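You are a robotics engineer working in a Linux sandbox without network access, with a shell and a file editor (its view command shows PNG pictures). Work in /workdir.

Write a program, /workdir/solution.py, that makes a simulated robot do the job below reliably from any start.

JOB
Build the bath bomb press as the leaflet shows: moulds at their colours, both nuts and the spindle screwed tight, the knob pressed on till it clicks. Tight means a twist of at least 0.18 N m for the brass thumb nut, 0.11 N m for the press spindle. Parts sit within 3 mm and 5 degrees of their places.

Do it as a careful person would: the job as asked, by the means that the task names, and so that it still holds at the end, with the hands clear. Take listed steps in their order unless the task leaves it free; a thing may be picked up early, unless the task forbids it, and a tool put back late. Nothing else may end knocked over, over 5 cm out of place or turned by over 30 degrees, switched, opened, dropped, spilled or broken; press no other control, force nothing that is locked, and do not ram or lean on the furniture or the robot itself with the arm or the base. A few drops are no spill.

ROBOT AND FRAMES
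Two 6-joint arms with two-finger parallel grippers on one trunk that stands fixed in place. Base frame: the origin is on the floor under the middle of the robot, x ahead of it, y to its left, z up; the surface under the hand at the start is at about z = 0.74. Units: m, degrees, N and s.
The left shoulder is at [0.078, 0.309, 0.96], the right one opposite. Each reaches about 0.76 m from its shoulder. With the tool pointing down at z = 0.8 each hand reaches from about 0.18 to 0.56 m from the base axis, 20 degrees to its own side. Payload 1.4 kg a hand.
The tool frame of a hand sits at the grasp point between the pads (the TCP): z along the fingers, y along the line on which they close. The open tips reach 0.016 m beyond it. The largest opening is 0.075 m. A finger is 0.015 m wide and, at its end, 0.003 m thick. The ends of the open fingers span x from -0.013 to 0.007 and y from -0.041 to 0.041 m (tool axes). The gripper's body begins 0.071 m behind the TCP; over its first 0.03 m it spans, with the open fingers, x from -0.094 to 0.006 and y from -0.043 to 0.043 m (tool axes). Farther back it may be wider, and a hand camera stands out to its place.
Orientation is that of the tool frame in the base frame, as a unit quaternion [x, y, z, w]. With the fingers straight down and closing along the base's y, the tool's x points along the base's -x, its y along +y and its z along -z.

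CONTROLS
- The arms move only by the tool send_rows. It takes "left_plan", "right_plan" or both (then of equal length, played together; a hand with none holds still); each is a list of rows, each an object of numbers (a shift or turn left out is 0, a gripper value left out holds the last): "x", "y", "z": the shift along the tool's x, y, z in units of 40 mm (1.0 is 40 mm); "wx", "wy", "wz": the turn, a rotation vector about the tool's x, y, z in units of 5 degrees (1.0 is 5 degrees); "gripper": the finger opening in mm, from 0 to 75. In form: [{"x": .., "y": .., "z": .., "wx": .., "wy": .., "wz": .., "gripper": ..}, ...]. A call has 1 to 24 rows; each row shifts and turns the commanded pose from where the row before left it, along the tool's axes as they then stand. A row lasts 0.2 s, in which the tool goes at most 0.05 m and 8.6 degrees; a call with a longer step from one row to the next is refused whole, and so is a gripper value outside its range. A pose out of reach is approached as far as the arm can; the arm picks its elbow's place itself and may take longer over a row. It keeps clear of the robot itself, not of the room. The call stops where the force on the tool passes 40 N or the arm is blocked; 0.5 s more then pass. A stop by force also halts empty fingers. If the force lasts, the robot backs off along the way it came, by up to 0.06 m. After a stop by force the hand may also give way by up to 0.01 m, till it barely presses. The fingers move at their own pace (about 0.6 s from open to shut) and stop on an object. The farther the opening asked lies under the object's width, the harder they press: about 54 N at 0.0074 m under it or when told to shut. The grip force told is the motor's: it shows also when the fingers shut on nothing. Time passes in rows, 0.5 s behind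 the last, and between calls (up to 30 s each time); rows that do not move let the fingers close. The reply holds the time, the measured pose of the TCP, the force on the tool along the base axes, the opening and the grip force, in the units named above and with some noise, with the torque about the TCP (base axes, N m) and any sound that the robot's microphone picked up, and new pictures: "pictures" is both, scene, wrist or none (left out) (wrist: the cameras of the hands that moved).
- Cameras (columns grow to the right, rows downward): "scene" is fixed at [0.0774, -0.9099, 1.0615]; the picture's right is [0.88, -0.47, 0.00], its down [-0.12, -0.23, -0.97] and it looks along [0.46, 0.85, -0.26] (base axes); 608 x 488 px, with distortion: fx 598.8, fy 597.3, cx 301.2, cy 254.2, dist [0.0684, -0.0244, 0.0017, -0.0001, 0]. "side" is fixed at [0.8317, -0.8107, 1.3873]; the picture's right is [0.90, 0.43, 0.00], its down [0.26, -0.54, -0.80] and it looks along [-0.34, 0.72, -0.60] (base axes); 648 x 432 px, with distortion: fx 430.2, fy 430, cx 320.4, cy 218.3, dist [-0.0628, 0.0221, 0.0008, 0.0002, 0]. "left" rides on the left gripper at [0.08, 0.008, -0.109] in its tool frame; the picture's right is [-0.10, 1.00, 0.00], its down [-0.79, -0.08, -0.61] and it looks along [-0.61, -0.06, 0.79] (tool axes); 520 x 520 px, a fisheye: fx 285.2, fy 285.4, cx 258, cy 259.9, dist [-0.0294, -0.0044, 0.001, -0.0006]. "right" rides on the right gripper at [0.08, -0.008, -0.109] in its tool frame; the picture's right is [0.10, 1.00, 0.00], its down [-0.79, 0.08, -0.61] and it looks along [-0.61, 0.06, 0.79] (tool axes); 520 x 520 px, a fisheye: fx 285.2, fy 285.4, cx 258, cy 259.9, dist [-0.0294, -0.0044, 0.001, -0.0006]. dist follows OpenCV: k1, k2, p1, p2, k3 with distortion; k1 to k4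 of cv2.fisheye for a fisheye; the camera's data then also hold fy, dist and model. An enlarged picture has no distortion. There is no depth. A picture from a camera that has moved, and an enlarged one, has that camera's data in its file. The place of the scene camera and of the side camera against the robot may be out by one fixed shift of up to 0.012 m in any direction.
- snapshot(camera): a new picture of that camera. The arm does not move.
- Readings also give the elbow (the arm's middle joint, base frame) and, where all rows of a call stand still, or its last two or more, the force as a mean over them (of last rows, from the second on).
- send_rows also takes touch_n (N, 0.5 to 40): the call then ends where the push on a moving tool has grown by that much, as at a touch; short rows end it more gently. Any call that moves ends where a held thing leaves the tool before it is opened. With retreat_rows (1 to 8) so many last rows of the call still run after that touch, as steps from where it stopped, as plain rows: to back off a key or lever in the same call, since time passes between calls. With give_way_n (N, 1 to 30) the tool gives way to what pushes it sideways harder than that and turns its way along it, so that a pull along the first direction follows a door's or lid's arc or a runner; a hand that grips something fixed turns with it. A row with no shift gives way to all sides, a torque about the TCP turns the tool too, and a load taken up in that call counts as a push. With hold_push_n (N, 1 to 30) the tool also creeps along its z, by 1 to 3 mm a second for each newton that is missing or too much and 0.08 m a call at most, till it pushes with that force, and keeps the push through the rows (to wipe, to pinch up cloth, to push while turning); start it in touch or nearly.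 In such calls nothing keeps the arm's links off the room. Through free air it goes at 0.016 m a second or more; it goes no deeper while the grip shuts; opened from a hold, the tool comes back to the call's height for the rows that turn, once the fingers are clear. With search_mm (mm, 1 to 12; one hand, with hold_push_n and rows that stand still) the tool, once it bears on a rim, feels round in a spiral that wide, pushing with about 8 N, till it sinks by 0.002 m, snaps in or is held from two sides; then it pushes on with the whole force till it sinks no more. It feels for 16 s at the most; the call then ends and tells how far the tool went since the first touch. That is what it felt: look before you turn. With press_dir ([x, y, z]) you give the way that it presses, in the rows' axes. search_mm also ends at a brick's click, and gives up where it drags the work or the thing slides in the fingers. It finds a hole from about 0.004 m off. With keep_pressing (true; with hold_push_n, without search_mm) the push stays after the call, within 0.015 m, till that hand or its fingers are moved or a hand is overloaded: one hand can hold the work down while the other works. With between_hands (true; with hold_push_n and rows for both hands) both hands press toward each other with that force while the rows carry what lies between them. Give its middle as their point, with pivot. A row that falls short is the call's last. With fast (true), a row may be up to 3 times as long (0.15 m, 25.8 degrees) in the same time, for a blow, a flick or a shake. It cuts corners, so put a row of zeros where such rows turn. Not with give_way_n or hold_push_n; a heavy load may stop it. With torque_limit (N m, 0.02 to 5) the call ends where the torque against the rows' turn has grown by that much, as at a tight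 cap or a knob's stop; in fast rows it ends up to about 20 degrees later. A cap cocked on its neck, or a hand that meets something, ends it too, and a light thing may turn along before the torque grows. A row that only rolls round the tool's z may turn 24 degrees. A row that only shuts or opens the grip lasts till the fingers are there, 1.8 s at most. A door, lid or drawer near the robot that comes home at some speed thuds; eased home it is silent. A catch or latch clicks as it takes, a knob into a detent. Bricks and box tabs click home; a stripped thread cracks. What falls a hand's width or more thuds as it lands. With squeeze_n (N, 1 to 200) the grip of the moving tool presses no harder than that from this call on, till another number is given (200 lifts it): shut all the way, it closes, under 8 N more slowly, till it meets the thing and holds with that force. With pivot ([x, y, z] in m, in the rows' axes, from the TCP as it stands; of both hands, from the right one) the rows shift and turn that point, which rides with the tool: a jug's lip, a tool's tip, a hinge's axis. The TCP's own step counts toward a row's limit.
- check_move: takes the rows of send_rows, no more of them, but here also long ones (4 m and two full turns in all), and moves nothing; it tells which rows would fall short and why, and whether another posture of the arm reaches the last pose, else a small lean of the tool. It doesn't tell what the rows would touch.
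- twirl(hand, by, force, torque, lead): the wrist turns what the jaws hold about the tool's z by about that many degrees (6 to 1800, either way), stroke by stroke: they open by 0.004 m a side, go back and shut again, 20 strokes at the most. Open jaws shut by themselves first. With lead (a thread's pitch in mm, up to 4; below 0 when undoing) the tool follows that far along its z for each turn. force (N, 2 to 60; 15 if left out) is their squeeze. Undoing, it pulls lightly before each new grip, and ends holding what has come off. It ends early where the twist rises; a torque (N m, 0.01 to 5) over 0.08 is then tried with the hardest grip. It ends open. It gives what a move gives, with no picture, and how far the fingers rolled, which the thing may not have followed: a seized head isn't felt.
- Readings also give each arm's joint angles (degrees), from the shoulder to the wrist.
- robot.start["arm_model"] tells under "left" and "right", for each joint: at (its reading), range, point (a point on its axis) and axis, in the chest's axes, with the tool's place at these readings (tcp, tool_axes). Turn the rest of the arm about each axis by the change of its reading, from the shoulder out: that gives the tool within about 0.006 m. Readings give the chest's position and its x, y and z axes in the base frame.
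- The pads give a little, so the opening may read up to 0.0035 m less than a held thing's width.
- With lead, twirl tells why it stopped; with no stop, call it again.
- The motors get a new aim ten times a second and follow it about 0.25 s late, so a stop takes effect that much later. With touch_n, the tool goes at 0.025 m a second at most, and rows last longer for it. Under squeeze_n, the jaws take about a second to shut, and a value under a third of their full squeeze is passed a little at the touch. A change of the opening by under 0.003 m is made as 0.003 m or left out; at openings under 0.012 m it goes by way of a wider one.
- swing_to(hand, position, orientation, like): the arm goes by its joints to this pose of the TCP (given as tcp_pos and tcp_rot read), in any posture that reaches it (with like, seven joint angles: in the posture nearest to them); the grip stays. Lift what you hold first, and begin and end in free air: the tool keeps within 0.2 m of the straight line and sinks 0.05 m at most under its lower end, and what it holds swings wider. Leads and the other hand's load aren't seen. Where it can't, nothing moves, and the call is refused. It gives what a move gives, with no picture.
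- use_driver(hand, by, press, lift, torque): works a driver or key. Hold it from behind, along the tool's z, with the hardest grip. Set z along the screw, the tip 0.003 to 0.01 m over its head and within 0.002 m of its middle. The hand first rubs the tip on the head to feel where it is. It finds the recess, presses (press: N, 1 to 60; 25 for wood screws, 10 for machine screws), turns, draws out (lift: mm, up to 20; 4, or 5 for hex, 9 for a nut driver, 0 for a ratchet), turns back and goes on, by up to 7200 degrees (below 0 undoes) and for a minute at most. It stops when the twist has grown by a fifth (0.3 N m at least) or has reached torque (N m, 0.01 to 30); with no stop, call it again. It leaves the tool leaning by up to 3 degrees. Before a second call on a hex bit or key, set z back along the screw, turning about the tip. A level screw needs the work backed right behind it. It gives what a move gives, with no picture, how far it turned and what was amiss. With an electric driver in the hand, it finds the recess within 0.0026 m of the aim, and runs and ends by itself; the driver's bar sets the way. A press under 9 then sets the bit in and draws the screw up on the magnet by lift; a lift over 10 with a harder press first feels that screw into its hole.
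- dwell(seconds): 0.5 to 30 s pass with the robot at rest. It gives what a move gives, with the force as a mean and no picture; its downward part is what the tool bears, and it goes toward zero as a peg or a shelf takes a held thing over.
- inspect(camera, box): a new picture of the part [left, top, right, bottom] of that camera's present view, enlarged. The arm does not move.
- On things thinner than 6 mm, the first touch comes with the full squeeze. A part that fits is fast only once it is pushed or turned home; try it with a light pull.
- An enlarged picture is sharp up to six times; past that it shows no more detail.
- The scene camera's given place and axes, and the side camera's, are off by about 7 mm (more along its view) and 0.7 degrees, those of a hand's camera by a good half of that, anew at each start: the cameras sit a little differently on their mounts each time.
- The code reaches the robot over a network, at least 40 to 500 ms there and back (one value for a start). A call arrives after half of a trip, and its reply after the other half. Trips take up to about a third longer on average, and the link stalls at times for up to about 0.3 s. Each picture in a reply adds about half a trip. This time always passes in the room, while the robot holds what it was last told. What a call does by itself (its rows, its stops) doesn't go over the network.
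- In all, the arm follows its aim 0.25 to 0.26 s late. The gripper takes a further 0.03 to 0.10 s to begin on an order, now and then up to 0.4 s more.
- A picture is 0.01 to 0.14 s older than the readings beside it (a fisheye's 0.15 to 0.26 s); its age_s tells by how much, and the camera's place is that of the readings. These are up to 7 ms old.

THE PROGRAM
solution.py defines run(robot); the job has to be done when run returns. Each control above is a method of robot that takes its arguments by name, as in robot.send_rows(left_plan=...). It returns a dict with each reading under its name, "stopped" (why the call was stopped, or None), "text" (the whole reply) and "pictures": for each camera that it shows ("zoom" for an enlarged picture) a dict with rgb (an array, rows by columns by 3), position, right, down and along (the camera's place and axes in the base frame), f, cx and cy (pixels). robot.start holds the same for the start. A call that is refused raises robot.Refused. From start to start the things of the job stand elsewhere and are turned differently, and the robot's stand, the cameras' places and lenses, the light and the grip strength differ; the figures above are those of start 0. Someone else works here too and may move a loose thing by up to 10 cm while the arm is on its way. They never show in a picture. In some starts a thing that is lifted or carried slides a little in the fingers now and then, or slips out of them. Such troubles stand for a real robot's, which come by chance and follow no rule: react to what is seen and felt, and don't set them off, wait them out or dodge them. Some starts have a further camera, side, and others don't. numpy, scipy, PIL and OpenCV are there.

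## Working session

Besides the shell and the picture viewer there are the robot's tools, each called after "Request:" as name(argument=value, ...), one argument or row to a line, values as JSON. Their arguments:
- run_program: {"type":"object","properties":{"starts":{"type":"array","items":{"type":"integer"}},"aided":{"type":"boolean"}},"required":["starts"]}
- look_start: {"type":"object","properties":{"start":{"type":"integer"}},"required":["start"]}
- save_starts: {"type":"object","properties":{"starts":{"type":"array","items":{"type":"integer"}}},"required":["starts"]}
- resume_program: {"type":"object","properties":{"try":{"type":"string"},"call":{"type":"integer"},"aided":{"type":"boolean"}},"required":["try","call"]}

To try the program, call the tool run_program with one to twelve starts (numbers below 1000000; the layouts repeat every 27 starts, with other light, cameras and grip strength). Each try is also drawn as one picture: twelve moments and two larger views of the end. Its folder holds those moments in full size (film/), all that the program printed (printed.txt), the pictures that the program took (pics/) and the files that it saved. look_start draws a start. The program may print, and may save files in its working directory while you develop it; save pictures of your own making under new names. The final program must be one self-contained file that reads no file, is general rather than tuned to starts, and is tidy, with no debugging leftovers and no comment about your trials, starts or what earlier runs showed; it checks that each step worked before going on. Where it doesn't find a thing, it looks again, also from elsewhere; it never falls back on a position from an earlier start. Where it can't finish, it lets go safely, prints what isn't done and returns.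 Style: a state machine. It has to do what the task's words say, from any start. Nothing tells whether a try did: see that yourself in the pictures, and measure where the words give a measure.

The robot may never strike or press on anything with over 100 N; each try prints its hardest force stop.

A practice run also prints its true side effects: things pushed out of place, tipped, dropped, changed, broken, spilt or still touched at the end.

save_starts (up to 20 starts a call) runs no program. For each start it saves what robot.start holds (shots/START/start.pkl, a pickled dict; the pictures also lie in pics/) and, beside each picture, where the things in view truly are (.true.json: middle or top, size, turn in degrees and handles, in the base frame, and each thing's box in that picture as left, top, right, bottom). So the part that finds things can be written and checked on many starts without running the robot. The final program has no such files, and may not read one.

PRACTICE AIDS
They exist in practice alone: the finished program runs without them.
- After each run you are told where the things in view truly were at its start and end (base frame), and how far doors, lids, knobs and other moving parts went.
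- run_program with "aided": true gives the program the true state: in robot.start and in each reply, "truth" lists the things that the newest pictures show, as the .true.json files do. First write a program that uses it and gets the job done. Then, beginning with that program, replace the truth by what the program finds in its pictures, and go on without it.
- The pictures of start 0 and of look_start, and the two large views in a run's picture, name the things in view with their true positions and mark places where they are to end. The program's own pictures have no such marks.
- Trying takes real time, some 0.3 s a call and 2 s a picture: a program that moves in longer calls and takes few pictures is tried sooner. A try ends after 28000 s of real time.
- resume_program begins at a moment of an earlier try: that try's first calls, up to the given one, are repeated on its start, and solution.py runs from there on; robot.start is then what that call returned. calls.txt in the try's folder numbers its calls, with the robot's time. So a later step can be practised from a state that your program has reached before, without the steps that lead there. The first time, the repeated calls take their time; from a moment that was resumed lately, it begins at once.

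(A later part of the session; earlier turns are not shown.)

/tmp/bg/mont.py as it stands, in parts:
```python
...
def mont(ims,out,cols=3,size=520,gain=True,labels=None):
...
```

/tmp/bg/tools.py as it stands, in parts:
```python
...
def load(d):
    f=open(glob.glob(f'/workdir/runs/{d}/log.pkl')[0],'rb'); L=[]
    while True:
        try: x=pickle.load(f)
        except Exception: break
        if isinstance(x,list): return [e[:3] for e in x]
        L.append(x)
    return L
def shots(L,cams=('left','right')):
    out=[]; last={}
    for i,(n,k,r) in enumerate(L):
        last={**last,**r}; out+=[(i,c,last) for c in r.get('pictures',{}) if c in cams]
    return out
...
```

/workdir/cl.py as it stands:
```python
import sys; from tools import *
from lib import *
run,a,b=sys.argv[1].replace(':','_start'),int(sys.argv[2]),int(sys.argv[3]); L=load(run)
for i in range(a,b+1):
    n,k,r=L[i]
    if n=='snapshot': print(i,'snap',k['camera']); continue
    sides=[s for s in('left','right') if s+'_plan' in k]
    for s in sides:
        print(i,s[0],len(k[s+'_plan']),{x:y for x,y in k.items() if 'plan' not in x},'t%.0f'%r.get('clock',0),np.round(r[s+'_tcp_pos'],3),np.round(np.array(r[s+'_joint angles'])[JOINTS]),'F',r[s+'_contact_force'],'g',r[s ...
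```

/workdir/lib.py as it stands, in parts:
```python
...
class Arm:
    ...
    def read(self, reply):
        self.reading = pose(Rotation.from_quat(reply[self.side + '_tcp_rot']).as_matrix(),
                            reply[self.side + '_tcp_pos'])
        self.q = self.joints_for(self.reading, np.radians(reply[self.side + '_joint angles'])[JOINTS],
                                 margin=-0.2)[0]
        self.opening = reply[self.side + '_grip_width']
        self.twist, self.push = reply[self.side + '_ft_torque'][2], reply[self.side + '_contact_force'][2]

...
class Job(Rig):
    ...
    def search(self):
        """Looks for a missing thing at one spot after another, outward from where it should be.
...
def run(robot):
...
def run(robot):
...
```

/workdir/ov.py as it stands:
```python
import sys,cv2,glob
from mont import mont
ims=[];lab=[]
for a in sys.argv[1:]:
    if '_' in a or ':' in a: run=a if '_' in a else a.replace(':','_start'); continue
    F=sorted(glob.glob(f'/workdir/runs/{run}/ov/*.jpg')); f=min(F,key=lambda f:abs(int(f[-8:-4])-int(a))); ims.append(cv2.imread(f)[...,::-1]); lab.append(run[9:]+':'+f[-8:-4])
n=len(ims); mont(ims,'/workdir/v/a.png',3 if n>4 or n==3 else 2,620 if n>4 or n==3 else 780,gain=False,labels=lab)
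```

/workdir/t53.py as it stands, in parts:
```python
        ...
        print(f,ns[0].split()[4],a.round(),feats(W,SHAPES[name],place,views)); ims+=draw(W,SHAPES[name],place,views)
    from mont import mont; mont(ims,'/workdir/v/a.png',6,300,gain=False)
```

```bash
cd /workdir && cat mont.py rp.py src/dev.py; grep -n "spindle" runs/029_start109/printed.txt | head; cat runs/029_start109/calls.txt | sed -n 670,695p | cut -c1-200
```

```text
import cv2,numpy as np,sys
def mont(ims,out,cols=3,size=520,gain=True,labels=None):
    o=[]
    for i,im in enumerate(ims):
        h,w=im.shape[:2]; s=size/max(h,w)
        im=cv2.resize(im,(int(w*s),int(h*s)),interpolation=cv2.INTER_AREA if s<1 else cv2.INTER_CUBIC)
        if gain: im=(255*np.clip(im/max(np.percentile(im,99),1)*0.95,0,1)**0.8).astype('uint8')
        t=np.zeros((size,size,3),'uint8'); t[:im.shape[0],:im.shape[1]]=im
        cv2.putText(t,str(labels[i] if labels else i),(5,20),0,0.6,(255,255,0),2); o.append(t)
    while len(o)%cols: o.append(np.zeros_like(o[0]))
    m=np.vstack([np.hstack(o[i:i+cols]) for i in range(0,len(o),cols)])
    cv2.imwrite(out,m[...,::-1])
import lib
from lib import *
from tools import *
class End(Exception): pass
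class Replay:
    class Refused(Exception): pass
    def __init__(s,L,n,end): s.L=L; s.n=n; s.end=end; s.start=L[0][2]
    def __getattr__(s,name):
        def f(**k):
            if s.n>=s.end: raise End
            s.n+=1; m,kk,r=s.L[s.n]
            if m!=name or k.get('camera')!=kk.get('camera'): raise End('diverged at %d: %s %s'%(s.n,name,m))
            return r
        return f
def at(run,n,end=10**6,L=None):
    run=run.replace(':','_start'); L=L or load(run)
    if n==0: J=Job(Replay(L,0,end)); return J,J.survey
    f=max(f for f in glob.glob('runs/%s/st/*.pkl'%run) if int(f[-8:-4])<=n); J,state=restore(f); J.robot=Replay(L,int(f[-8:-4]),end)
    for a in J.arms: a.hand.shape=hand_shape(a.opening)
    return J,state
def go(J,state,until=None):
    try:
        while state and not(until and until(J,state)):
            try: state=state()
            except Trouble as e: lib.note('TROUBLE',e); state=J.recover
    except End as e:
        if e.args: print(e)
    return state
def looks(run,a,b,pick=lambda J,v:True):
    """re-absorbs each logged picture from the checkpoints; yields job, view"""
    run=run.replace(':','_start'); L=load(run); got=[]; keep=lib.shown,lib.note; lib.note=lambda *a:None
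    cps=sorted(int(f[-8:-4]) for f in glob.glob('runs/%s/st/*.pkl'%run))
    for c,d in zip(cps,cps[1:]):
        if a<=c<b and c:
            J,state=at(run,c,d,L)
            def sh(rig,v):
                v.eye=v.arm.camera.pose(); v.n=J.robot.n; v.things=[(t.name,t.pose(),t.fit,t is v.arm.held) for t in J.world.things]; v.charts={}; v.side=v.arm.side; got.append(v)
            lib.shown=sh; go(J,state)
    lib.shown,lib.note=keep; return got


import pickle, os, time, sys, traceback
np.set_printoptions(precision=2, suppress=True, linewidth=200)
class Rec:
    def __init__(s, robot):
        s.r = robot; s.start = robot.start; s.Refused = robot.Refused; s.f = open('log.pkl', 'wb'); s.put(('start', {}, robot.start)); s.n = 0; s.clock = 0
    def put(s, x): pickle.dump(x, s.f); s.f.flush()
    def __getattr__(s, n):
        def f(**k):
            j = s.__dict__.get('job'); key = j and j.arm.side + '_plan'
            if j and j.arm.held and s.state in ('bring', 'set_down') and len(k.get(key, ())) > 7:
                w = next((w for w in DROP if w in j.step.name and DROP[w]), None)
                if w:
                    share = DROP[w].pop(0)
                    if share is not None:
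                        rows = [dict(r) for r in k[key][:max(3, int(share * len(k[key])))]]; rows[-2]['gripper'] = 75; note('DROP', share)
                        r = s.r.send_rows(**{key: rows}); s.put((n, {key: rows}, r)); s.n += 1
                        r = s.r.send_rows(**{key: [{'gripper': 0}]}); r = dict(r, stopped='the held thing left the tool'); s.put((n, {}, r)); s.n += 1; return r
            r = getattr(s.r, n)(**k); s.put((n, k, r)); s.n += 1; s.clock = r.get('clock', s.clock); return r
        return f
REC = None
def note(*a):
    with open('notes.txt', 'a') if REC else open(os.dup(1), 'w') as f: print('%4d %4.0f' % (REC.n, REC.clock) if REC else '', *a, file=f)
def shown(rig, v):
    W = rig.world; sc = 1.5
    note('    look', v.arm.side[0], ' '.join('%s:%.2f' % (t.name[:1] + t.name[-11:-8] if ' m' in t.name else t.name[:5], t.fit.merit()) for t in W.things if t.fit and (t.fit.merit() < 0.5 and len(t.fit.pixels) > 40 and 'tray' not in t.name or t in rig.watched or t is v.arm.held)))
    if not REC: return
    im = cv2.resize(v.rgb, None, fx=sc, fy=sc, interpolation=cv2.INTER_CUBIC); im = (255 * np.clip(im / np.percentile(im, 99), 0, 1) ** 0.8).astype('uint8'); cam = v.arm.camera.pose()
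    for t in W.things:
        T = inverse(cam) @ t.pose(); e = visible(v, t.shape, T, v.screens + W.screens(cam, t))[0]
        for u in v.project(carry(T, e[:, :3])): cv2.circle(im, tuple(int(x) for x in ((u + 0.5) * sc - 0.5) * 16), 12, (0, 255, 0) if t.seen() else (255, 0, 0), -1, cv2.LINE_AA, 4)
    os.makedirs('ov', exist_ok=True); cv2.imwrite('ov/%04d.jpg' % REC.n, im[..., ::-1])
class Un(pickle.Unpickler):
    def find_class(s, m, n): return globals()[n] if n in globals() and not m.startswith(('numpy', 'scipy')) else super().find_class(m, n)
class Pk(pickle.Pickler):
    def reducer_override(s, o):
        if isinstance(o, type) and globals().get(o.__name__) is o and not o.__module__.startswith(('numpy', 'scipy')): return eval, (repr(o.__name__),)
        return NotImplemented
def dump(x):
    seen_ = {}
    def go(o):
        if id(o) in seen_: return seen_[id(o)]
        if isinstance(o, Shape): return ('@shape', next((k for k in SHAPES if SHAPES[k] is o), None))
        if isinstance(o, (list, tuple, set)): return type(o)(go(e) for e in o)
        if isinstance(o, dict): return ['@dict'] + [(go(k), go(v)) for k, v in o.items()]
        if globals().get(type(o).__name__) is type(o) and hasattr(o, '__dict__'):
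            d = seen_[id(o)] = {'@': type(o).__name__}
            d.update({k: go(v) for k, v in o.__dict__.items() if k != 'robot'}); return d
        return o
    return go(x)
def undump(x):
    seen_ = {}
    def go(o):
        if isinstance(o, tuple) and len(o) == 2 and isinstance(o[0], str) and o[0] == '@shape': return SHAPES.get(o[1])
        if isinstance(o, list) and o and isinstance(o[0], str) and o[0] == '@dict': return {go(k): go(v) for k, v in o[1:]}
        if isinstance(o, (list, tuple)): return type(o)(go(e) for e in o)
        if isinstance(o, dict):
            if id(o) not in seen_:
                r = seen_[id(o)] = object.__new__(globals()[o['@']]); r.__dict__.update({k: go(v) for k, v in o.items() if k != '@'})
            return seen_[id(o)]
        return o
    return go(x)
def checkpoint(job, state):
    note('==', state.__name__, job.step.name if job.step else '', job.arm.side if job.arm else '')
    if REC:
        os.makedirs('st', exist_ok=True); os.path.exists('st/%04d.pkl' % REC.n) or pickle.dump((state.__name__, dump(job)), open('st/%04d.pkl' % REC.n, 'wb'))
def restore(path):
    name, d = pickle.load(open(path, 'rb')); job = undump(d); return job, getattr(job, name)
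def run(robot):
    global REC
    REC = Rec(robot)
    if RESUME:
        job, state = restore(RESUME); job.robot = REC; [setattr(a.hand,'shape',hand_shape(a.opening)) for a in job.arms]; REC.n = int(RESUME[-8:-4])
    else:
        job = Job(REC); state = job.survey
    REC.job = job; t0 = time.time(); said = []
    try:
        while state:
            checkpoint(job, state); REC.state = state.__name__
            try:
                state = state()
            except Trouble as trouble:
                note('TROUBLE', trouble); said.append('%d %s: %s' % (REC.n, job.step.name, str(trouble)[-45:])); state = job.recover
    except Exception:
        note(traceback.format_exc()); print(traceback.format_exc()[-300:])
    print('%.0f s real, %.0f s;' % (time.time() - t0, REC.clock), '; '.join(said[:12]))
DROP = {}
SKIP = ()
def skipped(step): return any(s in step.name for s in SKIP)
1:Not done: spindle, knob
2:5751 s real, 2417 s; 681 spindle: the spindle is not where it was; 763 spindle: the spindle does not come tight; 795 spindle: the left hand is held up; 811 spindle: the base is not where it was; 913 spindle: the right hand is held up; 925 spindle: the fingers missed the spindle; 929 spindle: the right hand is held up; 933 spindle: the right hand is held up; 937 spindle: the right hand is held up; 941 spindle: the right hand is held up; 944 spindle: ); the commanded pose is now the measured one
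670 1524.9 s send_rows
671 1526.9 s send_rows
672 1527.2 s snapshot
673 1529.6 s send_rows
674 1529.9 s snapshot
675 1531.9 s send_rows
676 1533.7 s send_rows
677 1540.0 s send_rows
678 1541.5 s send_rows
679 1541.8 s snapshot
680 1544.4 s send_rows
681 1544.7 s snapshot
682 1546.6 s send_rows
683 1548.6 s send_rows
684 1548.9 s snapshot
685 1555.4 s send_rows
686 1557.5 s send_rows
687 1563.0 s send_rows
688 1563.2 s snapshot
689 1565.9 s send_rows
690 1566.2 s snapshot
691 1571.2 s send_rows
692 1574.7 s send_rows
693 1574.9 s snapshot
694 1579.9 s send_rows
695 1583.4 s send_rows
```

```bash
cd /workdir && cat > t63.py <<'E'
import sys; from tools import *; from mont import mont
ims=[];lab=[]
for a in sys.argv[1:]:
    if ':' in a: run=a.replace(':','_start'); L=load(run); continue
    n,k,r=L[int(a)]; im=r['pictures'][k['camera']]['rgb']; ims.append(im[160:300,190:330]); lab.append(run[9:]+':'+a)
    
mont(ims,'/workdir/v/a.png',4,420,labels=lab)
E
./py t63.py 029:109 674 679 681 684 688 690 693 762 029:127 651 655 657 660 663 672 681 687; ./py - <<'E'
from tools import *
L=load('029_start109')
for i in range(660,800):
    n,k,r=L[i]
    if r.get('heard'): print(i,r['heard'])
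print(L[676][2]['text'])
E
```

```text
clock: 1533.7
left_tcp_pos: [0.2898, 0.427, 0.974]
left_tcp_rot: [0.009, 1.0, 0.019, 0.009]
left_contact_force: [0.4, -0.1, -1.1]
left_ft_torque: [0.02, 0.01, 0.03]
left_grip_width: 0.0396
left_gripper_force: 0.1
left_joint angles: [-23.9, 4.7, 0.0, 100.9, 72.5, 91.5, -25.0]
left_elbow: [0.0981, 0.317, 1.2234]
right_tcp_pos: [0.2767, 0.0035, 0.9474]
right_tcp_rot: [-0.39, 0.852, 0.157, 0.311]
right_contact_force: [0.5, 0.2, -1.1]
right_ft_torque: [0.04, -0.05, -0.02]
right_grip_width: 0.0385
right_gripper_force: 0.1
right_joint angles: [54.9, -3.1, 0.0, 121.9, 20.5, 92.2, 4.9]
right_elbow: [0.0632, -0.295, 1.2238]
right joints allow a turn about the tool's z of: [110.0, -130.0]
chest position: [0.0001, 0.0001, 0.9601]
chest axes: [[1.0, 0.0, 0.0], [0.0, 1.0, 0.0], [0.0, 0.0, 1.0]]
```

View /workdir/v/a.png

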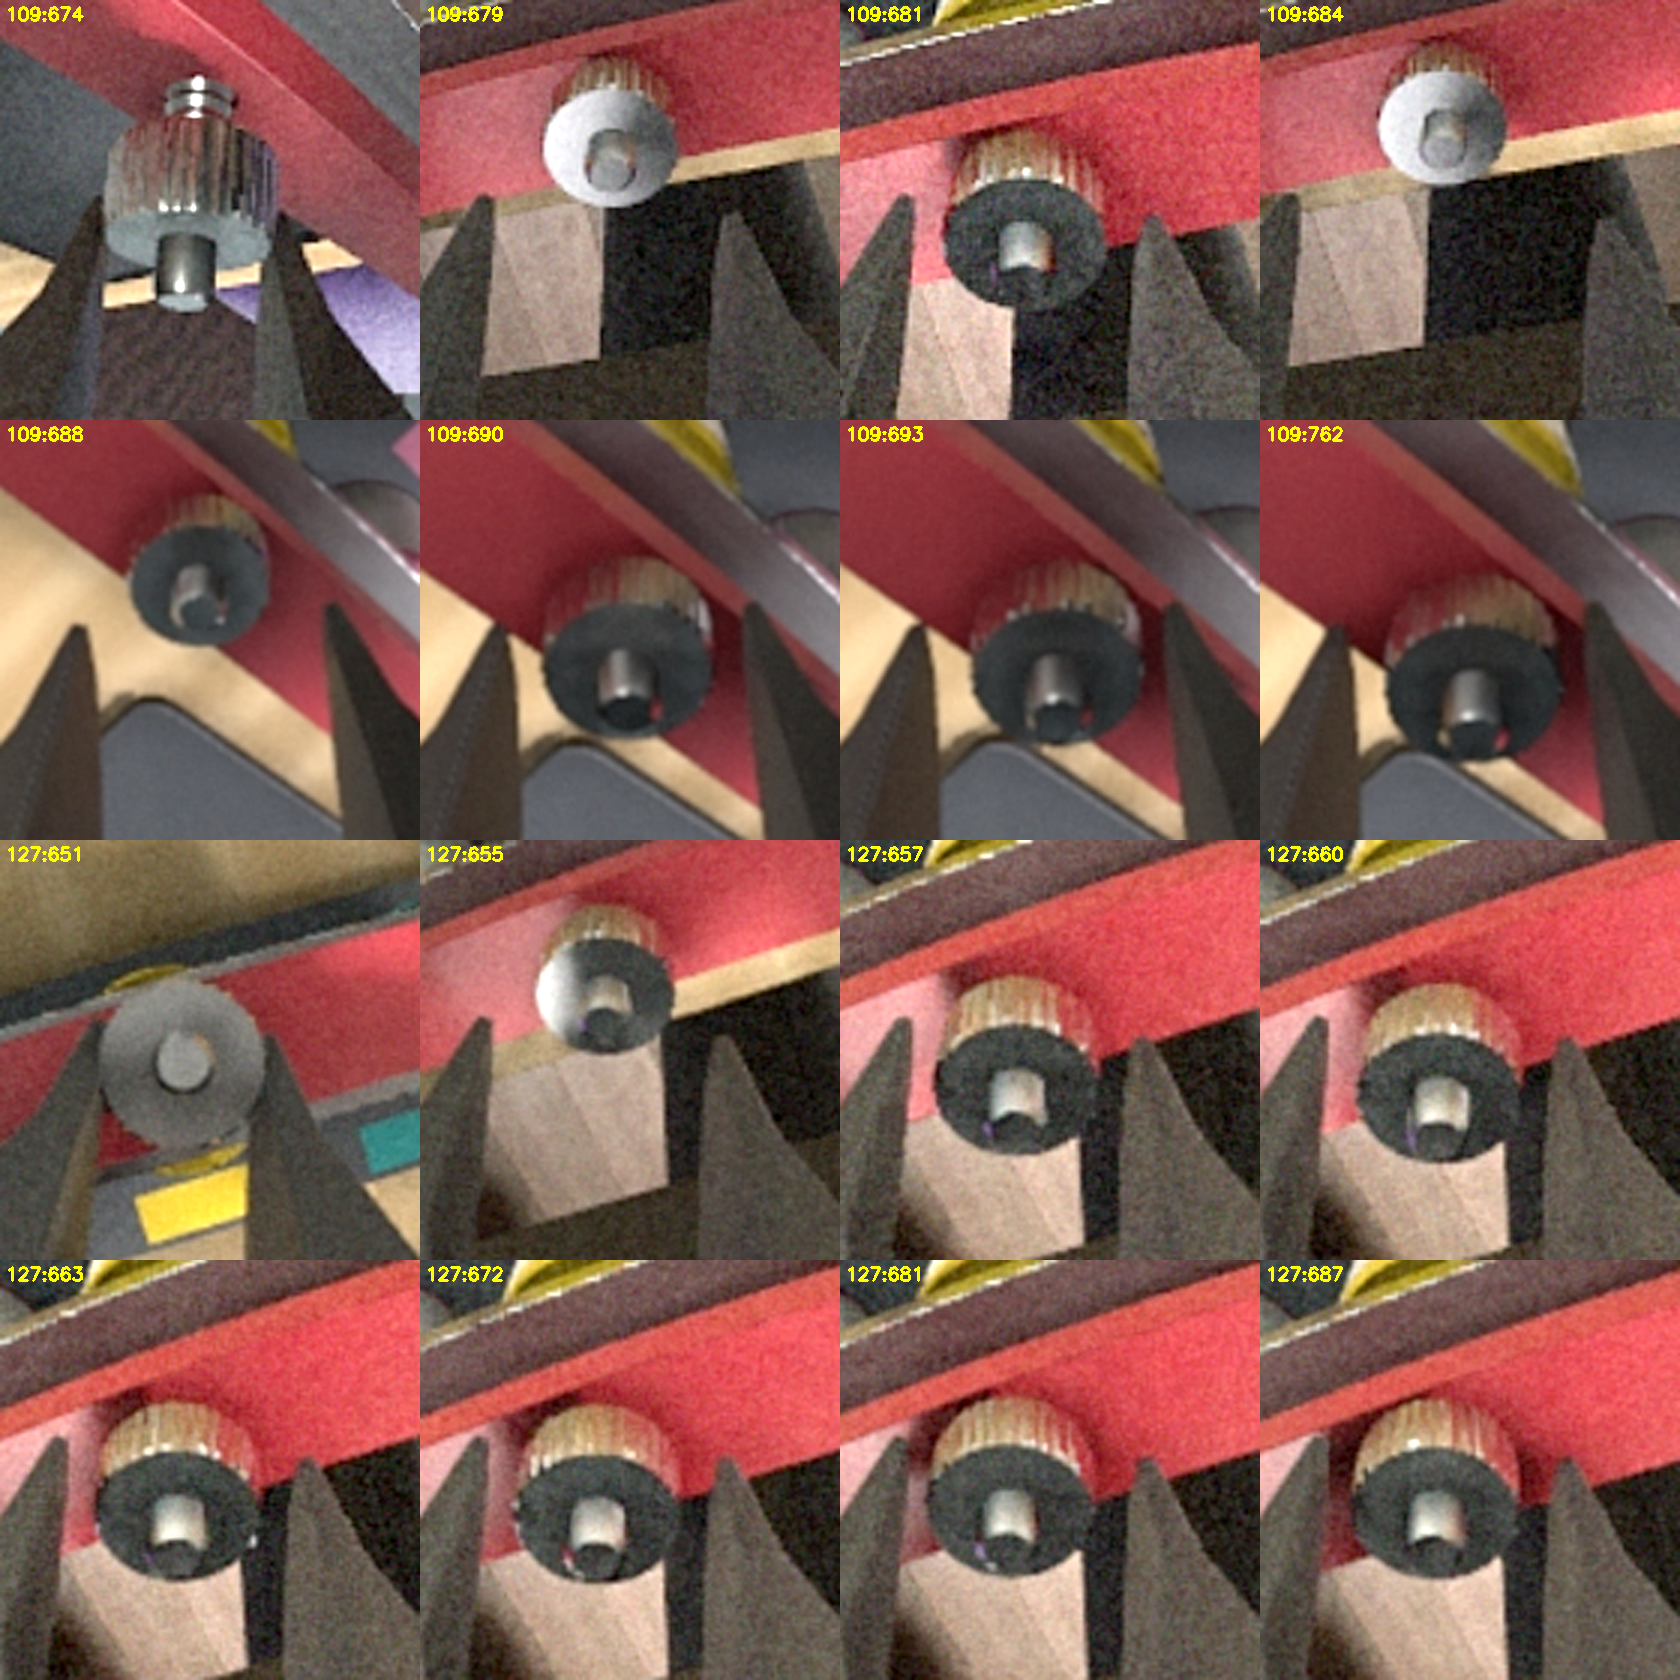

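```bash
cd /workdir && grep -l "come tight" runs/*/notes.txt; ./py - <<'E'
import glob,re
for f in sorted(glob.glob('runs/*/notes.txt')):
    T=open(f).read().split('\n'); cur=None
    for i,l in enumerate(T):
        m=re.search(r'== lower (nut|spindle) (\w+)',l)
        if m:
            out=[];st=0;hs=[];seat=None;rg=False;end=''
            for k in T[i+1:]:
                if 'seated' in k: seat=k.split('seated')[1]
                if '== regrip' in k: rg=True
                if 'turned' in k: st+=1; hs.append(k.split()[-1])
                if 'TROUBLE' in k: end+='T'
                if '== tick_off' in k or '== lower' in k or '== plan' in k: break
            try: hs=[round(float(h),1) for h in hs[:3]]
            except: pass
            if m[1]=='spindle' or rg: print(f[5:-10],m[1],m[2][0],'REGRIP' if rg else '      ',re.sub(' +',' ',seat or ''),st,hs,end)
E
```

```text
runs/029_start109/notes.txt
018_start0 spindle r         [-0.27 2.28 9.43 -0.07 -0.17 0.26] 11 [0.3, 0.7, 0.5] 
020_start36 spindle r REGRIP  [ 0.06 0.14 10.48 -0.05 -0.41 -0.36] 11 [7.6, 7.0, 5.8] 
022_start51 spindle r         [ 0.79 -0.62 8. -0.02 0.07 0.48] 11 [8.0, 6.6, 5.6] 
028_start83 spindle r REGRIP  [ 1.18 1.09 9.55 0.26 -0.2 -0.01] 11 [7.4, 6.7, 5.6] 
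028_start95 spindle r REGRIP  [-0.39 0.27 10.55 0.14 0.02 -0.15] 11 [7.3, 6.6, 6.1] 
029_start109 spindle r REGRIP  [ 0.91 1.15 10.99 0.08 -0.16 -0.16] 33 [-0.9, -1.3, -2.3] TTT
029_start117 spindle r         [-0.03 -0.74 10.79 -0.08 -0.09 -0.35] 12 [10.8, 8.0, 6.6] 
029_start127 spindle r REGRIP  [-0.67 -0.02 10.46 0.07 0.04 -0.01] 11 [7.8, 6.9, 5.9] 
029_start132 spindle r         [ 1.23 0.36 10.97 -0.05 0.02 0.22] 12 [11.0, 7.3, 6.2] 
```

```bash
cd /workdir && cat src/p3_arm.py src/p5_plan.py
```

```text
# ---------------------------------------------------------------- arms

JOINTS = [0, 1, 3, 4, 5, 6]
LINK_MASS = np.array([0, 1.4, 1.0, 0.45, 0.4, 0.7])
FLEX = np.array([0, 0.04, 0.2, 0.4, 1.5, 0]) * DEG
FRICTION = np.array([0.11, 0.25, 0.21, 0.18, 0.13, 0.13]) * DEG
TRUNK = np.array([0.172, 0, 0.88])  # its upper front edge
MID_REACH = np.array([0.42, 0, -0.01])  # from the shoulder; the readings are true there


class Arm:
    """One arm: its joints as read and as commanded, and where its tool truly is.

    errors holds joint offsets, link flex per N m, drift with posture, and the stand's twist.
    """

    def __init__(self, start, side):
        model, chest = start['arm_model'][side], np.array(start['chest position'])
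        self.side = side
        self.rest = np.radians(model['at'])[JOINTS]
        self.limits = np.radians(model['range'])[JOINTS]
        self.points = np.array(model['point'])[JOINTS] + chest
        self.axes = unit(np.array(model['axis'])[JOINTS])
        self.skews = np.array([skew(axis) for axis in self.axes])
        self.rest_tool = pose(Rotation.from_matrix(np.transpose(model['tool_axes'])).as_matrix(),
                              np.array(model['tcp']) + chest)
        self.errors = np.concatenate([np.zeros(6), FLEX, np.zeros(12)])
        self.held = None
        self.read(start)
        self.seen_from = self.q
        self.relax()

    def relax(self):
        """Takes the command to lie where the arm is."""
        self.aim, self.goal, self.sense = self.q, self.q, np.zeros(6)

    def read(self, reply):
        self.reading = pose(Rotation.from_quat(reply[self.side + '_tcp_rot']).as_matrix(),
                            reply[self.side + '_tcp_pos'])
        self.q = self.joints_for(self.reading, np.radians(reply[self.side + '_joint angles'])[JOINTS],
                                 margin=-0.2)[0]
        self.opening = reply[self.side + '_grip_width']
        self.twist, self.push = reply[self.side + '_ft_torque'][2], reply[self.side + '_contact_force'][2]

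    def empty(self):
        return self.opening < 4 * MM

    def chain(self, q):
        """The tool's pose and each joint's axis and place at these angles."""
        angle = (q - self.rest)[:, None, None]
        links = np.tile(np.eye(4), (6, 1, 1))
        links[:, :3, :3] += np.sin(angle) * self.skews + (1 - np.cos(angle)) * self.skews @ self.skews
        links[:, :3, 3] = self.points - np.einsum('jab,jb->ja', links[:, :3, :3], self.points)
        for j in range(1, 6):
            links[j] = links[j - 1] @ links[j]
        axes = np.einsum('jab,jb->ja', links[:, :3, :3], self.axes)
        points = np.einsum('jab,jb->ja', links[:, :3, :3], self.points) + links[:, :3, 3]
        return links[5] @ self.rest_tool, axes, points

    def weight_torques(self, q):
        tool, axes, points = self.chain(q)
        middles = np.vstack([(points[:4] + points[1:5]) / 2, points[5], carry(tool, np.array([-0.04, 0, -0.1]))])
        load = self.held.shape.mass if self.held else 0.0
        mass = np.cumsum(LINK_MASS[::-1])[::-1] + load
        moment = np.cumsum((LINK_MASS[:, None] * middles)[::-1], 0)[::-1] + load * tool[:3, 3]
        lever = moment - mass[:, None] * points
        return 9.81 * (axes[:, 1] * lever[:, 0] - axes[:, 0] * lever[:, 1])

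    def bend(self, q):
        return self.errors[:6] + self.errors[6:12] * self.weight_torques(q) + self.errors[12:18]

    def pose(self, q=None):
        q = self.q if q is None else q
        return from_twist(self.errors[18:]) @ self.chain(q + self.bend(q))[0]

    def screws(self, q):
        _, axes, points = self.chain(q)
        return np.hstack([np.cross(points, axes), axes]).T

    def jacobian(self, size):
        screws = adjoint(from_twist(self.errors[18:])) @ self.screws(self.q + self.bend(self.q))
        result = np.zeros((6, size))
        result[:, self.block] = np.hstack([screws, screws * self.weight_torques(self.q), screws, np.eye(6)])
        return result

    def nudge(self, step):
        self.errors += step

    def joints_for(self, target, q, margin=3 * DEG):
        """Joint angles that put the unbent arm's tool at target, and how far they miss it."""
        for _ in range(30):
            tool, axes, points = self.chain(q)
            miss = np.concatenate([target[:3, 3] - tool[:3, 3], 0.2 * to_twist(target @ inverse(tool))[3:]])
            if norm(miss) < 2e-5:
                break
            slope = np.hstack([np.cross(axes, tool[:3, 3] - points), 0.2 * axes]).T
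            step = slope.T @ np.linalg.solve(slope @ slope.T + (1e-6 + 0.02 * miss @ miss) * np.eye(6), miss)
            q = np.clip(q + step * min(1, 0.5 / abs(step).max()), self.limits[:, 0] + margin, self.limits[:, 1] - margin)
        return q, norm(miss)

    def solve(self, target, q=None):
        """Readings at which the tool is truly at target; None if that is out of easy reach."""
        target = inverse(from_twist(self.errors[18:])) @ target
        wrist = carry(target @ inverse(self.rest_tool), self.points[5])
        if norm(wrist - self.points[1]) > 0.62:
            return None
        bent, miss = self.joints_for(target, self.rest if q is None else q, margin=-5 * DEG)
        q = bent - self.bend(bent - self.errors[:6])
        return q if miss < 0.1 * MM and self.ease(q) > 0 else None

    def roll(self, q):
        """The last joint's angle, counted the way that screws go in."""
        return q[5] * np.sign(self.axes[5] @ self.rest_tool[:3, 2])

    def ease(self, q):
        """How far the joints, read and true, are from their limits and from a stretched elbow, and the hand from the trunk."""
        both = np.array([q, q + self.errors[:6] + np.linalg.solve(self.screws(q), self.errors[18:])])
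        hand = carry(self.chain(q)[0], hand_shape(60 * MM).cloud)
        trunk = min((hand - TRUNK)[:, ::2].max(1).min(), hand[:, 0].min() - 0.03, norm((hand - self.points[0])[:, :2]).min() - 0.1)
        return min((both - self.limits[:, 0]).min() - 2 * DEG, (self.limits[:, 1] - both).min() - 2 * DEG,
                   ((both[:, 2] - np.array([22, 18]) * DEG) * (0.6, 1)).min(), trunk / (2 * MM) * DEG)

    def strain(self):
        """How much farther the tool is from its command than friction and its load account for."""
        load = self.held.shape.mass if self.held else 0.0
        return norm((self.chain(self.aim)[0] - self.reading)[:3, 3]) - (15 + 45 * load) * MM

    def rows(self, path):
        """Rows that take the joints through these angles, one row each.

        The command (aim) runs ahead of each joint (goal) by its friction, the way that it turns (sense).
        """
        rows, before = [], self.chain(self.aim)[0]
        for q in path:
            sense = np.clip(self.sense + (q - self.goal) / (0.04 * DEG), -1, 1)
            self.aim = self.aim + q - self.goal + FRICTION * (sense - self.sense)
            self.goal, self.sense, after = q, sense, self.chain(self.aim)[0]
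            step = to_twist(inverse(before) @ after) / spread(40, 5)
            rows.append(dict(zip(('x', 'y', 'z', 'wx', 'wy', 'wz'), step.tolist())))
            before = after
        return rows

    def lengths(self, path):
        """How far the tool goes on each leg of a path, turns counted in."""
        tools = [self.chain(q)[0] for q in path]
        steps = np.array([to_twist(inverse(a) @ b) for a, b in itertools.pairwise(tools)])
        return np.maximum(norm(steps[:, :3]), 0.33 * norm(steps[:, 3:]))

    def spaced(self, corners, shares):
        """The joints at these shares of a path's length, and that length."""
        path = np.vstack([np.linspace(a, b, 2 + int(abs(b - a).max() / (8 * DEG))) for a, b in itertools.pairwise(corners)])
        marks = np.append(0, np.cumsum(self.lengths(path) + 1e-7))
        return np.column_stack([np.interp(shares * marks[-1], marks, joint) for joint in path.T]), marks[-1]


# ---------------------------------------------------------------- planning

FAR = 30 * MM
APPROACH = 50 * MM
TIPS = 15.5 * MM
# Where the pads may take a round part: their height on it, how far ahead of the TCP, and its width there.
GRIPS = {'lower': [(21, 5.5, 43.8), (2.5, 10.5, 54)], 'upper': [(30.5, 10.5, 54), (9, 5.5, 43.8)],
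         'sleeve': [(41, 4.5, 54.8)], 'tube': [(56.5, 9, 21)], 'nut': [(10.5, 11.5, 29)],
         'spindle': [(46, 9.5, 28), (49, 9.5, 28)], 'knob': [(17, 9.5, 55)]}


class Trouble(Exception):
    """Something has not gone as planned."""


class Room:
    """What a hand must keep clear of: the table, and the things and hands that are not left out."""

    def __init__(self, world, *left_out):
        placed = [(thing.pose(), thing.shape) for thing in world.things
                  if thing not in left_out and thing.parent not in set(left_out) & set(world.arms)]
        placed += [(arm.pose(), BERTH) for arm in world.arms if arm not in left_out]
        clouds = [carry(place, shape.cloud) for place, shape in placed]
        self.solids = [(inverse(place), shape) for place, shape in placed]
        self.cloud = np.vstack([np.zeros((0, 3)), *clouds])
        self.low = np.reshape([cloud.min(0) for cloud in clouds], (-1, 3)) - FAR
        self.high = np.reshape([cloud.max(0) for cloud in clouds], (-1, 3)) + FAR

    def gaps(self, place, shape, floor=TABLE):
        """Points on or near a shape at this place, and how much room there is at each."""
        own = carry(place, shape.cloud)
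        gaps = np.minimum(own[:, 2] - floor, FAR)
        for k in np.flatnonzero(((own.max(0) > self.low) & (own.min(0) < self.high)).all(1)):
            near = ((own > self.low[k]) & (own < self.high[k])).all(1)
            local, other = self.solids[k]
            gaps[near] = np.minimum(gaps[near], other.gap(carry(local, own[near])))
        others = self.cloud[((self.cloud > own.min(0) - FAR) & (self.cloud < own.max(0) + FAR)).all(1)]
        return np.vstack([own, others]), np.append(gaps, shape.gap(carry(inverse(place), others)))

    def clear(self, place, shape):
        """Whether a part at this place would lie on the bare table, well away from all else."""
        return self.gaps(shift(-5 * MM * Z) @ place, shape, floor=-1)[1].min() > 25 * MM

    def headway(self, place, shape):
        """How far to lift a part, so that it comes free though the arm sags."""
        rises = (rise for rise in np.arange(15, 135, 5) * MM if self.gaps(shift(rise * Z) @ place, shape)[1].min() > 6 * MM)
        return next(rises, 15 * MM) + 30 * MM * shape.mass

    def margin(self, tool, hand):
        """The hand's room, as a multiple of how far each part of it may stray."""
        points, gaps = self.gaps(tool, hand)
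        return (gaps / straying(points - tool[:3, 3])).min()

    def gap(self, arm, q, opening):
        """The least room round the hand and its load."""
        tool = arm.pose(q)
        movers = [(tool, hand_shape(opening))] + ([(tool @ arm.held.local, arm.held.shape)] if arm.held else [])
        return min(self.gaps(*mover)[1].min() for mover in movers)


def straying(levers):
    return 2.5 * MM + 0.05 * np.minimum(norm(levers), 0.12)


def backed(tool, distance):
    return tool @ shift(-distance * Z)


def outward(arm, place):
    """The heading from an arm's shoulder to a place, in that place's frame."""
    return bearing(place[:3, :3].T @ (place[:3, 3] - arm.points[0]))


def drawn_in(arm, tool, q):
    """The joints for a pose that is drawn toward the shoulder as far as needed; q if none will do."""
    inward = unit((arm.points[0] - tool[:3, 3]) * (1, 1, 0))
    tries = (arm.solve(shift(pull * inward) @ tool, q) for pull in np.arange(0, 0.25, 0.01))
    return next((found for found in tries if found is not None), q)


def raised(arm, q, height):
    tool = arm.pose(q)
    return q if tool[2, 3] >= height else drawn_in(arm, shift((height - tool[2, 3]) * Z) @ tool, q)


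def between(arm, a, b, share):
    """The joints part of the way from a to b, with the tool's height and tilt changed in proportion."""
    q = a + share * (b - a)
    tool, mean = arm.pose(q), (1 - share) * arm.pose(a)[2] + share * arm.pose(b)[2]
    righted = tool @ pose(turn(np.cross(unit(mean[:3]), tool[2, :3])))
    return drawn_in(arm, shift((mean[3] - tool[2, 3]) * Z) @ righted, q)


def route(room, arm, goal, opening):
    """A way to the goal that is as low as leaves enough room."""
    ends = np.array([room.gap(arm, q, opening) - 2 * MM for q in (arm.q, goal)])
    best = -np.inf, None
    for height in (0, 0.82, 0.86, 0.9, 0.94, 0.97, 1.0, 1.04):
        corners, way, spare = [arm.q, raised(arm, arm.q, height), raised(arm, goal, height), goal], [], 0
        for leg, (a, b) in enumerate(itertools.pairwise(corners)):
            length = arm.spaced([a, b], np.zeros(1))[1]
            for share in np.linspace(0, 1, 2 + int(length / (20 * MM)))[1:-1]:
                way.append(between(arm, a, b, share))
                need = (ends[0], min(ends + 0.3 * length * np.array([share, 1 - share])) if not height else FAR, ends[1])
                spare = min(spare, room.gap(arm, way[-1], opening) - min(need[leg], 22 * MM))
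            way.append(b)
        if spare > best[0] + 2 * MM:
            best = spare, way
        if spare == 0:
            break
    note('  route', arm.side, round(max(arm.pose(q)[2, 3] for q in best[1]), 3), round(best[0] / MM, 1))  # dev
    return best[1]


def vantages(world, arm, point, nearest):
    """Tool poses that give a hand's camera a free view of a point from above, each from a new side."""
    room, camera, choices, eyes = Room(world, arm), arm.camera.local, [], []
    solids = [(local, hand_shape(40 * MM) if shape is BERTH else shape) for local, shape in room.solids]
    screens = [(local, shape) for local, shape in solids if shape.gap(carry(local, point[None]))[0] > 3 * MM]
    for distance, heading, tilt, across, down in itertools.product(
            nearest + np.array([0, 0.04, 0.09, 0.15]), range(-90, 91, 30), (-15, 0, 15, 30), (-0.5, 0, 0.5), (-0.7, -0.3)):
        axes = aimed(outward(arm, shift(point)) + heading * DEG, tilt * DEG)
        ray = axes @ camera[:3, :3] @ unit(np.array([across, down, 1]))
        cost = distance + 0.2 * (1 + ray[2]) + 0.02 * norm([across, down]) + 1e-4 * abs(heading)
        choices.append((cost, point - distance * ray, axes))
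    for _, eye, axes in sorted(choices, key=FIRST):
        tool = pose(axes, eye - axes @ camera[:3, 3])
        q = None if any(norm(eye - other) < 0.4 * nearest for other in eyes) else arm.solve(tool)
        if q is not None and arm.ease(q) > 4 * DEG and room.gap(arm, q, 75 * MM) > 25 * MM and not any(
                shape.hides(carry(local, point[None]), carry(local, eye), 2 * MM)[0] for local, shape in screens):
            eyes.append(eye)
            yield tool


@dataclass(eq=False)
class Hold:
    """A way to hold a part: the tool's pose in the part's frame, and the part's width between the pads.

    The fingers come to it wider by spare. Only a square hold will do to fit the part.
    """
    tool: np.ndarray
    width: float
    cost: float = 0.0
    square: bool = True
    spare: float = 12 * MM

    def opening(self):
        return min(self.width + self.spare, 75 * MM)


def gripping(height, ahead, tilt):
    return shift(height * MM * Z) @ pose(aimed(0, tilt * DEG)) @ shift(-ahead * MM * Z)


def round_holds(name):
    shape, most = SHAPES[name], 90 if SHAPES[name].reversible else 180
    for rank, (height, ahead, width) in enumerate(next(GRIPS[word] for word in name.split() if word in GRIPS)):
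        hand = hand_shape((width + 3) * MM)
        for tilt, short in itertools.product(range(most, -most - 1, -5), (0, 3)):
            tool = gripping(height, ahead + short, tilt)
            if min(shape.gap(carry(tool, hand.cloud)).min(), hand.gap(carry(inverse(tool), shape.cloud)).min()) > 0:
                yield Hold(tool, width * MM, 0.01 * abs(tilt) + 0.1 * short + 0.3 * rank, name != 'nut' or not tilt)


def slab_holds(name):
    """Holds across a slab, by its width or by its thickness; bite is how far the tips pass its edge."""
    shape = SHAPES[name]
    wide, _, thick = np.ptp(shape.cloud, axis=0)
    middle = itertools.product([0], range(-30, 21, 10), range(-40, 41, 5), (13, 9, 7, 5))
    aside = itertools.product((-32, -18, 18, 32), (-30, -10, 10), range(-40, 41, 5), (11, 7, 5))
    for (side, width, height), (along, tilt, lean, bite) in itertools.product(
            ((0, wide, thick), (90, thick, wide)), itertools.chain(middle, aside)):
        depth, sine, cosine = min(height / 2, 7 * MM), abs(np.sin(lean * DEG)), np.cos(lean * DEG)
        frame = shift(shape.middle) @ pose(turn(side * DEG * Y)) @ shift((0, along * MM, height / 2 - depth))
        reach = width / 2 * sine - depth * cosine + bite * MM - TIPS
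        cost = 0.01 * abs(tilt + 8) + 0.02 * (abs(lean) + abs(along)) + 0.2 * abs(9 - bite) + 0.005 * side
        yield Hold(frame @ pose(aimed(-90 * DEG, tilt * DEG, lean * DEG)) @ shift(reach * Z), width, cost,
                   not (side or lean or along), 12 * MM + max(width * (cosine - 1) + 2 * depth * sine, 0))


@lru_cache
def holds_of(name):
    """The ways to hold a part, cheapest first."""
    return sorted((round_holds if SHAPES[name].round else slab_holds)(name), key=lambda hold: hold.cost)


def flips_of(shape):
    return [pose(), shift(shape.middle) @ pose(turn(np.pi * Y)) @ shift(-shape.middle)][:1 + shape.reversible]


def turns_of(shape, place):
    """The turns of a part about its axis that make no odds to it; a round part's first one leaves its y level."""
    if shape.round:
        return [yawed(bearing(place[2]) + angle * DEG) for angle in range(0, 360, 15)]
    return [pose(), yawed(np.pi)]


def best_turn(room, arm, place, hold, rise, turns, roll=0.0, insist=0.07, least=0.2):
    """The turn of a hold about a part's axis that leaves most room to come, and to go straight up by rise.

    Gives its worth and the turn, which is None if none is worth least. It prefers the wrist near roll.
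    """
    hand, choices, best = hand_shape(hold.opening()), [], (-np.inf, -1.0, None)
    for spin in turns:
        tool = place @ spin @ hold.tool
        if tool[2, 2] < -0.3 and carry(tool, hand.cloud)[:, 2].min() > TABLE + 3 * MM * least:
            column, q, worth = [tool, backed(tool, APPROACH), shift(rise * Z) @ tool], None, 2.5
            for each in column:
                q = arm.solve(each, q)
                if q is None:
                    break
                worth = min(worth, (arm.ease(q) / DEG - 3) / 4)
            else:
                choices.append((insist * abs(arm.roll(q) - roll), worth, column, spin))
    for penalty, worth, column, spin in sorted(choices, key=lambda choice: choice[0] - choice[1]):
        for each in column:
            if worth > max(least, best[0] + penalty):
                worth = min(worth, room.margin(each, hand))
        if worth > max(least, best[0] + penalty):
            best = worth - penalty, worth, spin
    return best[1:]


def releases(name, hold, fall=12 * MM):
    """For each firm stance the best way to let a part go into it, if need be tipped or from a small height.

    Gives the cost, and the part's pose over the origin as it is let go and at rest.
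    """
    shape, hand = SHAPES[name], hand_shape(hold.opening()).cloud
    level = yawed(np.pi / 2 - bearing(hold.tool[:, 1])) if shape.round else pose()
    for rest, feet in stances(name):
        tippings, ways = np.arctan2(feet, carry(rest, shape.centre)[2]), []
        for side, share, spin in itertools.product((0, 1), (0, 0.25, 0.5, 0.75), (level, yawed(np.pi) @ level)):
            tipped = shift(feet[side] * X) @ pose(turn(share * tippings[side] * Y)) @ shift(-feet[side] * X) @ rest @ spin
            tool = tipped @ hold.tool
            drop = max((0.8 * straying(hand) - carry(tool, hand)[:, 2]).max(), 0)
            if drop < fall and tool[2, 2] < -0.3 and abs(tippings).min() > 9 * DEG:
                ways.append((2 * (1 - rest[2, 2]) + share + 0.1 * drop / MM, shift(drop * Z) @ tipped, rest @ spin))
        if ways:
            yield min(ways, key=FIRST)


@dataclass
class Pick:
    """A hand and its hold on a part, which is first flipped and then spun."""
    worth: float
    arm: Arm
    hold: Hold
    flip: np.ndarray = None
    spin: np.ndarray = None


class Planner:
    """Works out which hand should take a part, how, and whether by way of a spot on the table."""

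    def __init__(self, world, part, seat, rise):
        self.arms, self.part, self.shape, self.seat, self.rise = world.arms, part, part.shape, seat, rise
        self.room = Room(world, part, *world.arms)
        self.at_seat = lru_cache(None)(self.worth_at_seat)

    def worth_at_seat(self, arm, hold):
        """A nut needs room for a whole stroke."""
        if not hold.square:
            return -1
        needs = [turns_of(self.shape, self.seat)]
        if self.part.name == 'nut':
            needs = [[yawed(outward(arm, self.seat) + angle * DEG)] for angle in (-90, 0, 90)]
        return min(best_turn(self.room, arm, self.seat, hold, self.rise, turns)[0] for turns in needs)

    def picks(self, place, rise, **wishes):
        for hold, arm, flip in itertools.product(holds_of(self.part.name), self.arms, flips_of(self.shape)):
            worth, spin = best_turn(self.room, arm, place @ flip, hold, rise, turns_of(self.shape, place @ flip), **wishes)
            if spin is not None:
                yield Pick(min(worth, 1.5) - hold.cost, arm, hold, flip, spin)

    def plan(self, **wishes):
        """The best pick, and whether it serves to put the part straight on its seat."""
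        place, picks, best = self.part.pose(), [], (-np.inf, None)
        for least in 0.2, -0.5:
            for pick in self.picks(place, self.room.headway(place, self.shape), least=least, **wishes):
                if 1.5 - pick.hold.cost < best[0] + 0.01:
                    break
                picks.append(pick)
                there = self.at_seat(pick.arm, pick.hold)
                if there > 0.6:
                    best = max(best, (min(pick.worth, there - pick.hold.cost), pick), key=FIRST)
            if picks:
                return (best[1], True) if best[1] else (self.staging(picks)[0], False)
        raise Trouble(f'the {self.part.name} is out of reach')

    @cached_property
    def free_spots(self):
        spots = grid(np.arange(0.26, 0.56, 0.02), np.arange(-0.5, 0.31 - self.shape.radius, 0.02), [TABLE])
        return spots[[self.room.clear(shift(spot), self.shape) for spot in spots]]

    def spots(self, giver):
        """Some free spots within easy reach of this hand and of one that can fit the part."""
        spots = self.free_spots
        strains = {arm: abs(norm((spots - arm.points[0])[:, :2]) - 0.36) for arm in self.arms}
        takers = [arm for arm in self.arms if any(self.at_seat(arm, hold) > 0.6 for hold in holds_of(self.part.name)[:4])]
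        costs = np.maximum(strains[giver], np.min([strains[arm] for arm in takers or self.arms], 0))
        costs += 0.3 * norm(spots - self.seat[:3, 3])
        return spots[peaks(spots, 1 / (0.1 + costs), 50 * MM, 6, 0)] if len(spots) else spots

    def handy(self, place):
        """Whether a part could be taken from this pose to its seat, or to a more upright stance."""
        return any(self.at_seat(pick.arm, pick.hold) > 0.6
                   or any(rest[2, 2] > place[2, 2] + 0.3 for _, _, rest in releases(self.part.name, pick.hold))
                   for pick in self.picks(place, 20 * MM, least=0.8))

    def staging(self, picks):
        """The pick by which to set the part down where it is handier, with its poses as it is let go and at rest."""
        yaws = [yawed(angle * DEG) for angle in range(0, 360, 30 if self.shape.round else 180)]
        for fussy, fall in (True, 12 * MM), (False, 60 * MM):
            options = [(cost - pick.worth, pick, tipped, rest)
                       for pick in picks for cost, tipped, rest in releases(self.part.name, pick.hold, fall)]
            for _, pick, tipped, rest in sorted(options, key=FIRST)[:40]:
                hold = replace(pick.hold, tool=tipped @ pick.hold.tool)
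                for spot in self.spots(pick.arm):
                    untried = yaws
                    for _ in range(1 if rest[2, 2] > 0.99 else 4):
                        _, yaw = best_turn(self.room, pick.arm, shift(spot), hold, 30 * MM, untried, least=0.5)
                        if yaw is not None and (not fussy or self.handy(shift(spot) @ yaw @ rest)):
                            return pick, shift(spot) @ yaw @ tipped, shift(spot) @ yaw @ rest
                        untried = [] if yaw is None else [other for other in untried if other is not yaw]
        raise Trouble(f'there is nowhere to set down the {self.part.name}')
```

```bash
cd /workdir && awk '$1>=808' runs/029_start109/notes.txt | cut -c1-150 | awk 'NR<25 || /==|TROUBLE|stage|lost|found|base/' | head -70; ./py ov.py 029:109 792 798 811 900 910 913; ./py cl.py 029:109 790 797
```

```text
 808 1892     look r base:0.11 nut:0.06 bar:0.12 spind:0.72
 808 1892   in hand [ 0.64 -0.02  0.56 -0.13 -0.05  0.58]
 808 1892 == bring spindle right
 808 1892   route right 0.97 0.0
 811 1903     look r base:0.17 nut:0.27 nut:0.15 plate:0.12 bar:0.25 spind:0.76
 811 1903   lost base [297.02   3.38 757.6 ]
 811 1903 TROUBLE the base is not where it was
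 811 1903 == recover spindle right
 813 1905     look r nut:0.19 nut:0.27 plate:0.09 bar:0.20 spind:0.79
 813 1905 == choose spindle right
 813 1905 == search spindle right
 813 1905   route right 0.97 0.0
 815 1914   route left 0.971 0.0
 817 1921     look l nut:0.15 plate:0.14 bar:0.21
 817 1921   route left 0.94 0.0
 819 1936     look l plate:0.12 bar:0.16
 819 1936   route left 0.94 0.0
 822 1952     look l nut:0.12 plate:0.06 bar:0.09
 822 1952   route left 0.927 -1.5
 825 1971     look l plate:0.02 bar:0.22
 825 1971   route left 0.97 0.0
 827 1986   route right 0.97 0.0
 829 1992     look r nut:0.15 plate:0.10 bar:0.18 spind:0.84
 829 1992   route right 0.904 0.0
 906 2328 == choose spindle right
 906 2328 == set_down spindle right
 906 2328   stage [320.   -24.96 743.91] [ 0.   -0.85  0.53] [ 0.   -0.97  0.26]
 913 2347 TROUBLE the right hand is held up
 913 2347 == recover spindle right
 916 2350     look r spind:0.55 base:0.27
 916 2350 == choose spindle right
 916 2350 == check_base base right
 916 2350   base [174.1  203.5  757.58] -153.6335207305449
 916 2350 == choose base right
 916 2350 == plan spindle right
 916 2350 == grasp spindle right
 918 2355     look r plate:0.15 bar:0.41 spind:0.48 base:0.47
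 922 2360     look r plate:0.39 bar:0.28 spind:0.47 base:0.22
 924 2362     look r plate:0.30 spind:0.52 base:0.39
 925 2364   lost spindle [319.26 -22.53 753.66]
 925 2364 TROUBLE the fingers missed the spindle
 925 2364 == recover spindle right
 927 2368 == choose spindle right
 927 2368 == search spindle right
 929 2376 TROUBLE the right hand is held up
 929 2376 == recover spindle right
 931 2380 == choose spindle right
 931 2380 == search spindle right
 933 2385 TROUBLE the right hand is held up
 933 2385 == recover spindle right
 935 2389 == choose spindle right
 935 2389 == search spindle right
 937 2394 TROUBLE the right hand is held up
 937 2394 == recover spindle right
 939 2398 == choose spindle right
 939 2398 == search spindle right
 941 2403 TROUBLE the right hand is held up
 941 2403 == recover spindle right
 943 2407 == choose spindle right
 943 2407 == search spindle right
 944 2409 TROUBLE stopped in row 6 (right hand): the force on the tool passed its limit at 40 N (the readings are from after the stop); the commanded 
 944 2409 == recover spindle right
 944 2409 == finish spindle right
790 l 12 {'squeeze_n': 12, 'fast': True, 'torque_limit': 0.15} t1849 [ 0.29 -0.01  0.89] [ 59.  24.  96.  58.  90. -93.] F [1.2, -1.4, 1.5] g 0.0274  
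791 l 12 {'fast': True} t1853 [ 0.3  -0.    0.89] [45. 24. 96. 57. 90. 93.] F [1.9, -1.1, 0.5] g 0.0403  
792 snap left
793 l 12 {'squeeze_n': 12, 'fast': True, 'torque_limit': 0.15} t1858 [ 0.29 -0.01  0.89] [ 59.  24.  96.  58.  89. -94.] F [2.2, -3.3, 0.5] g 0.0274  
794 l 12 {'fast': True} t1861 [0.3  0.01 0.89] [44. 24. 96. 57. 93. 88.] F [-1.6, 1.6, 0.1] g 0.0605  
795 l 6 {} t1863 [0.3  0.01 0.89] [44. 23. 97. 57. 92. 88.] F [0.0, -1.7, 0.1] g 0.0403  
796 l 1 {'squeeze_n': 200} t1864 [0.3  0.01 0.89] [44. 23. 97. 57. 92. 88.] F [1.2, -0.4, 0.8] g 0.0522  
797 l 6 {} t1866 [0.3  0.01 0.93] [44. 21. 90. 67. 92. 87.] F [-1.0, 1.5, -0.9] g 0.0522  
```

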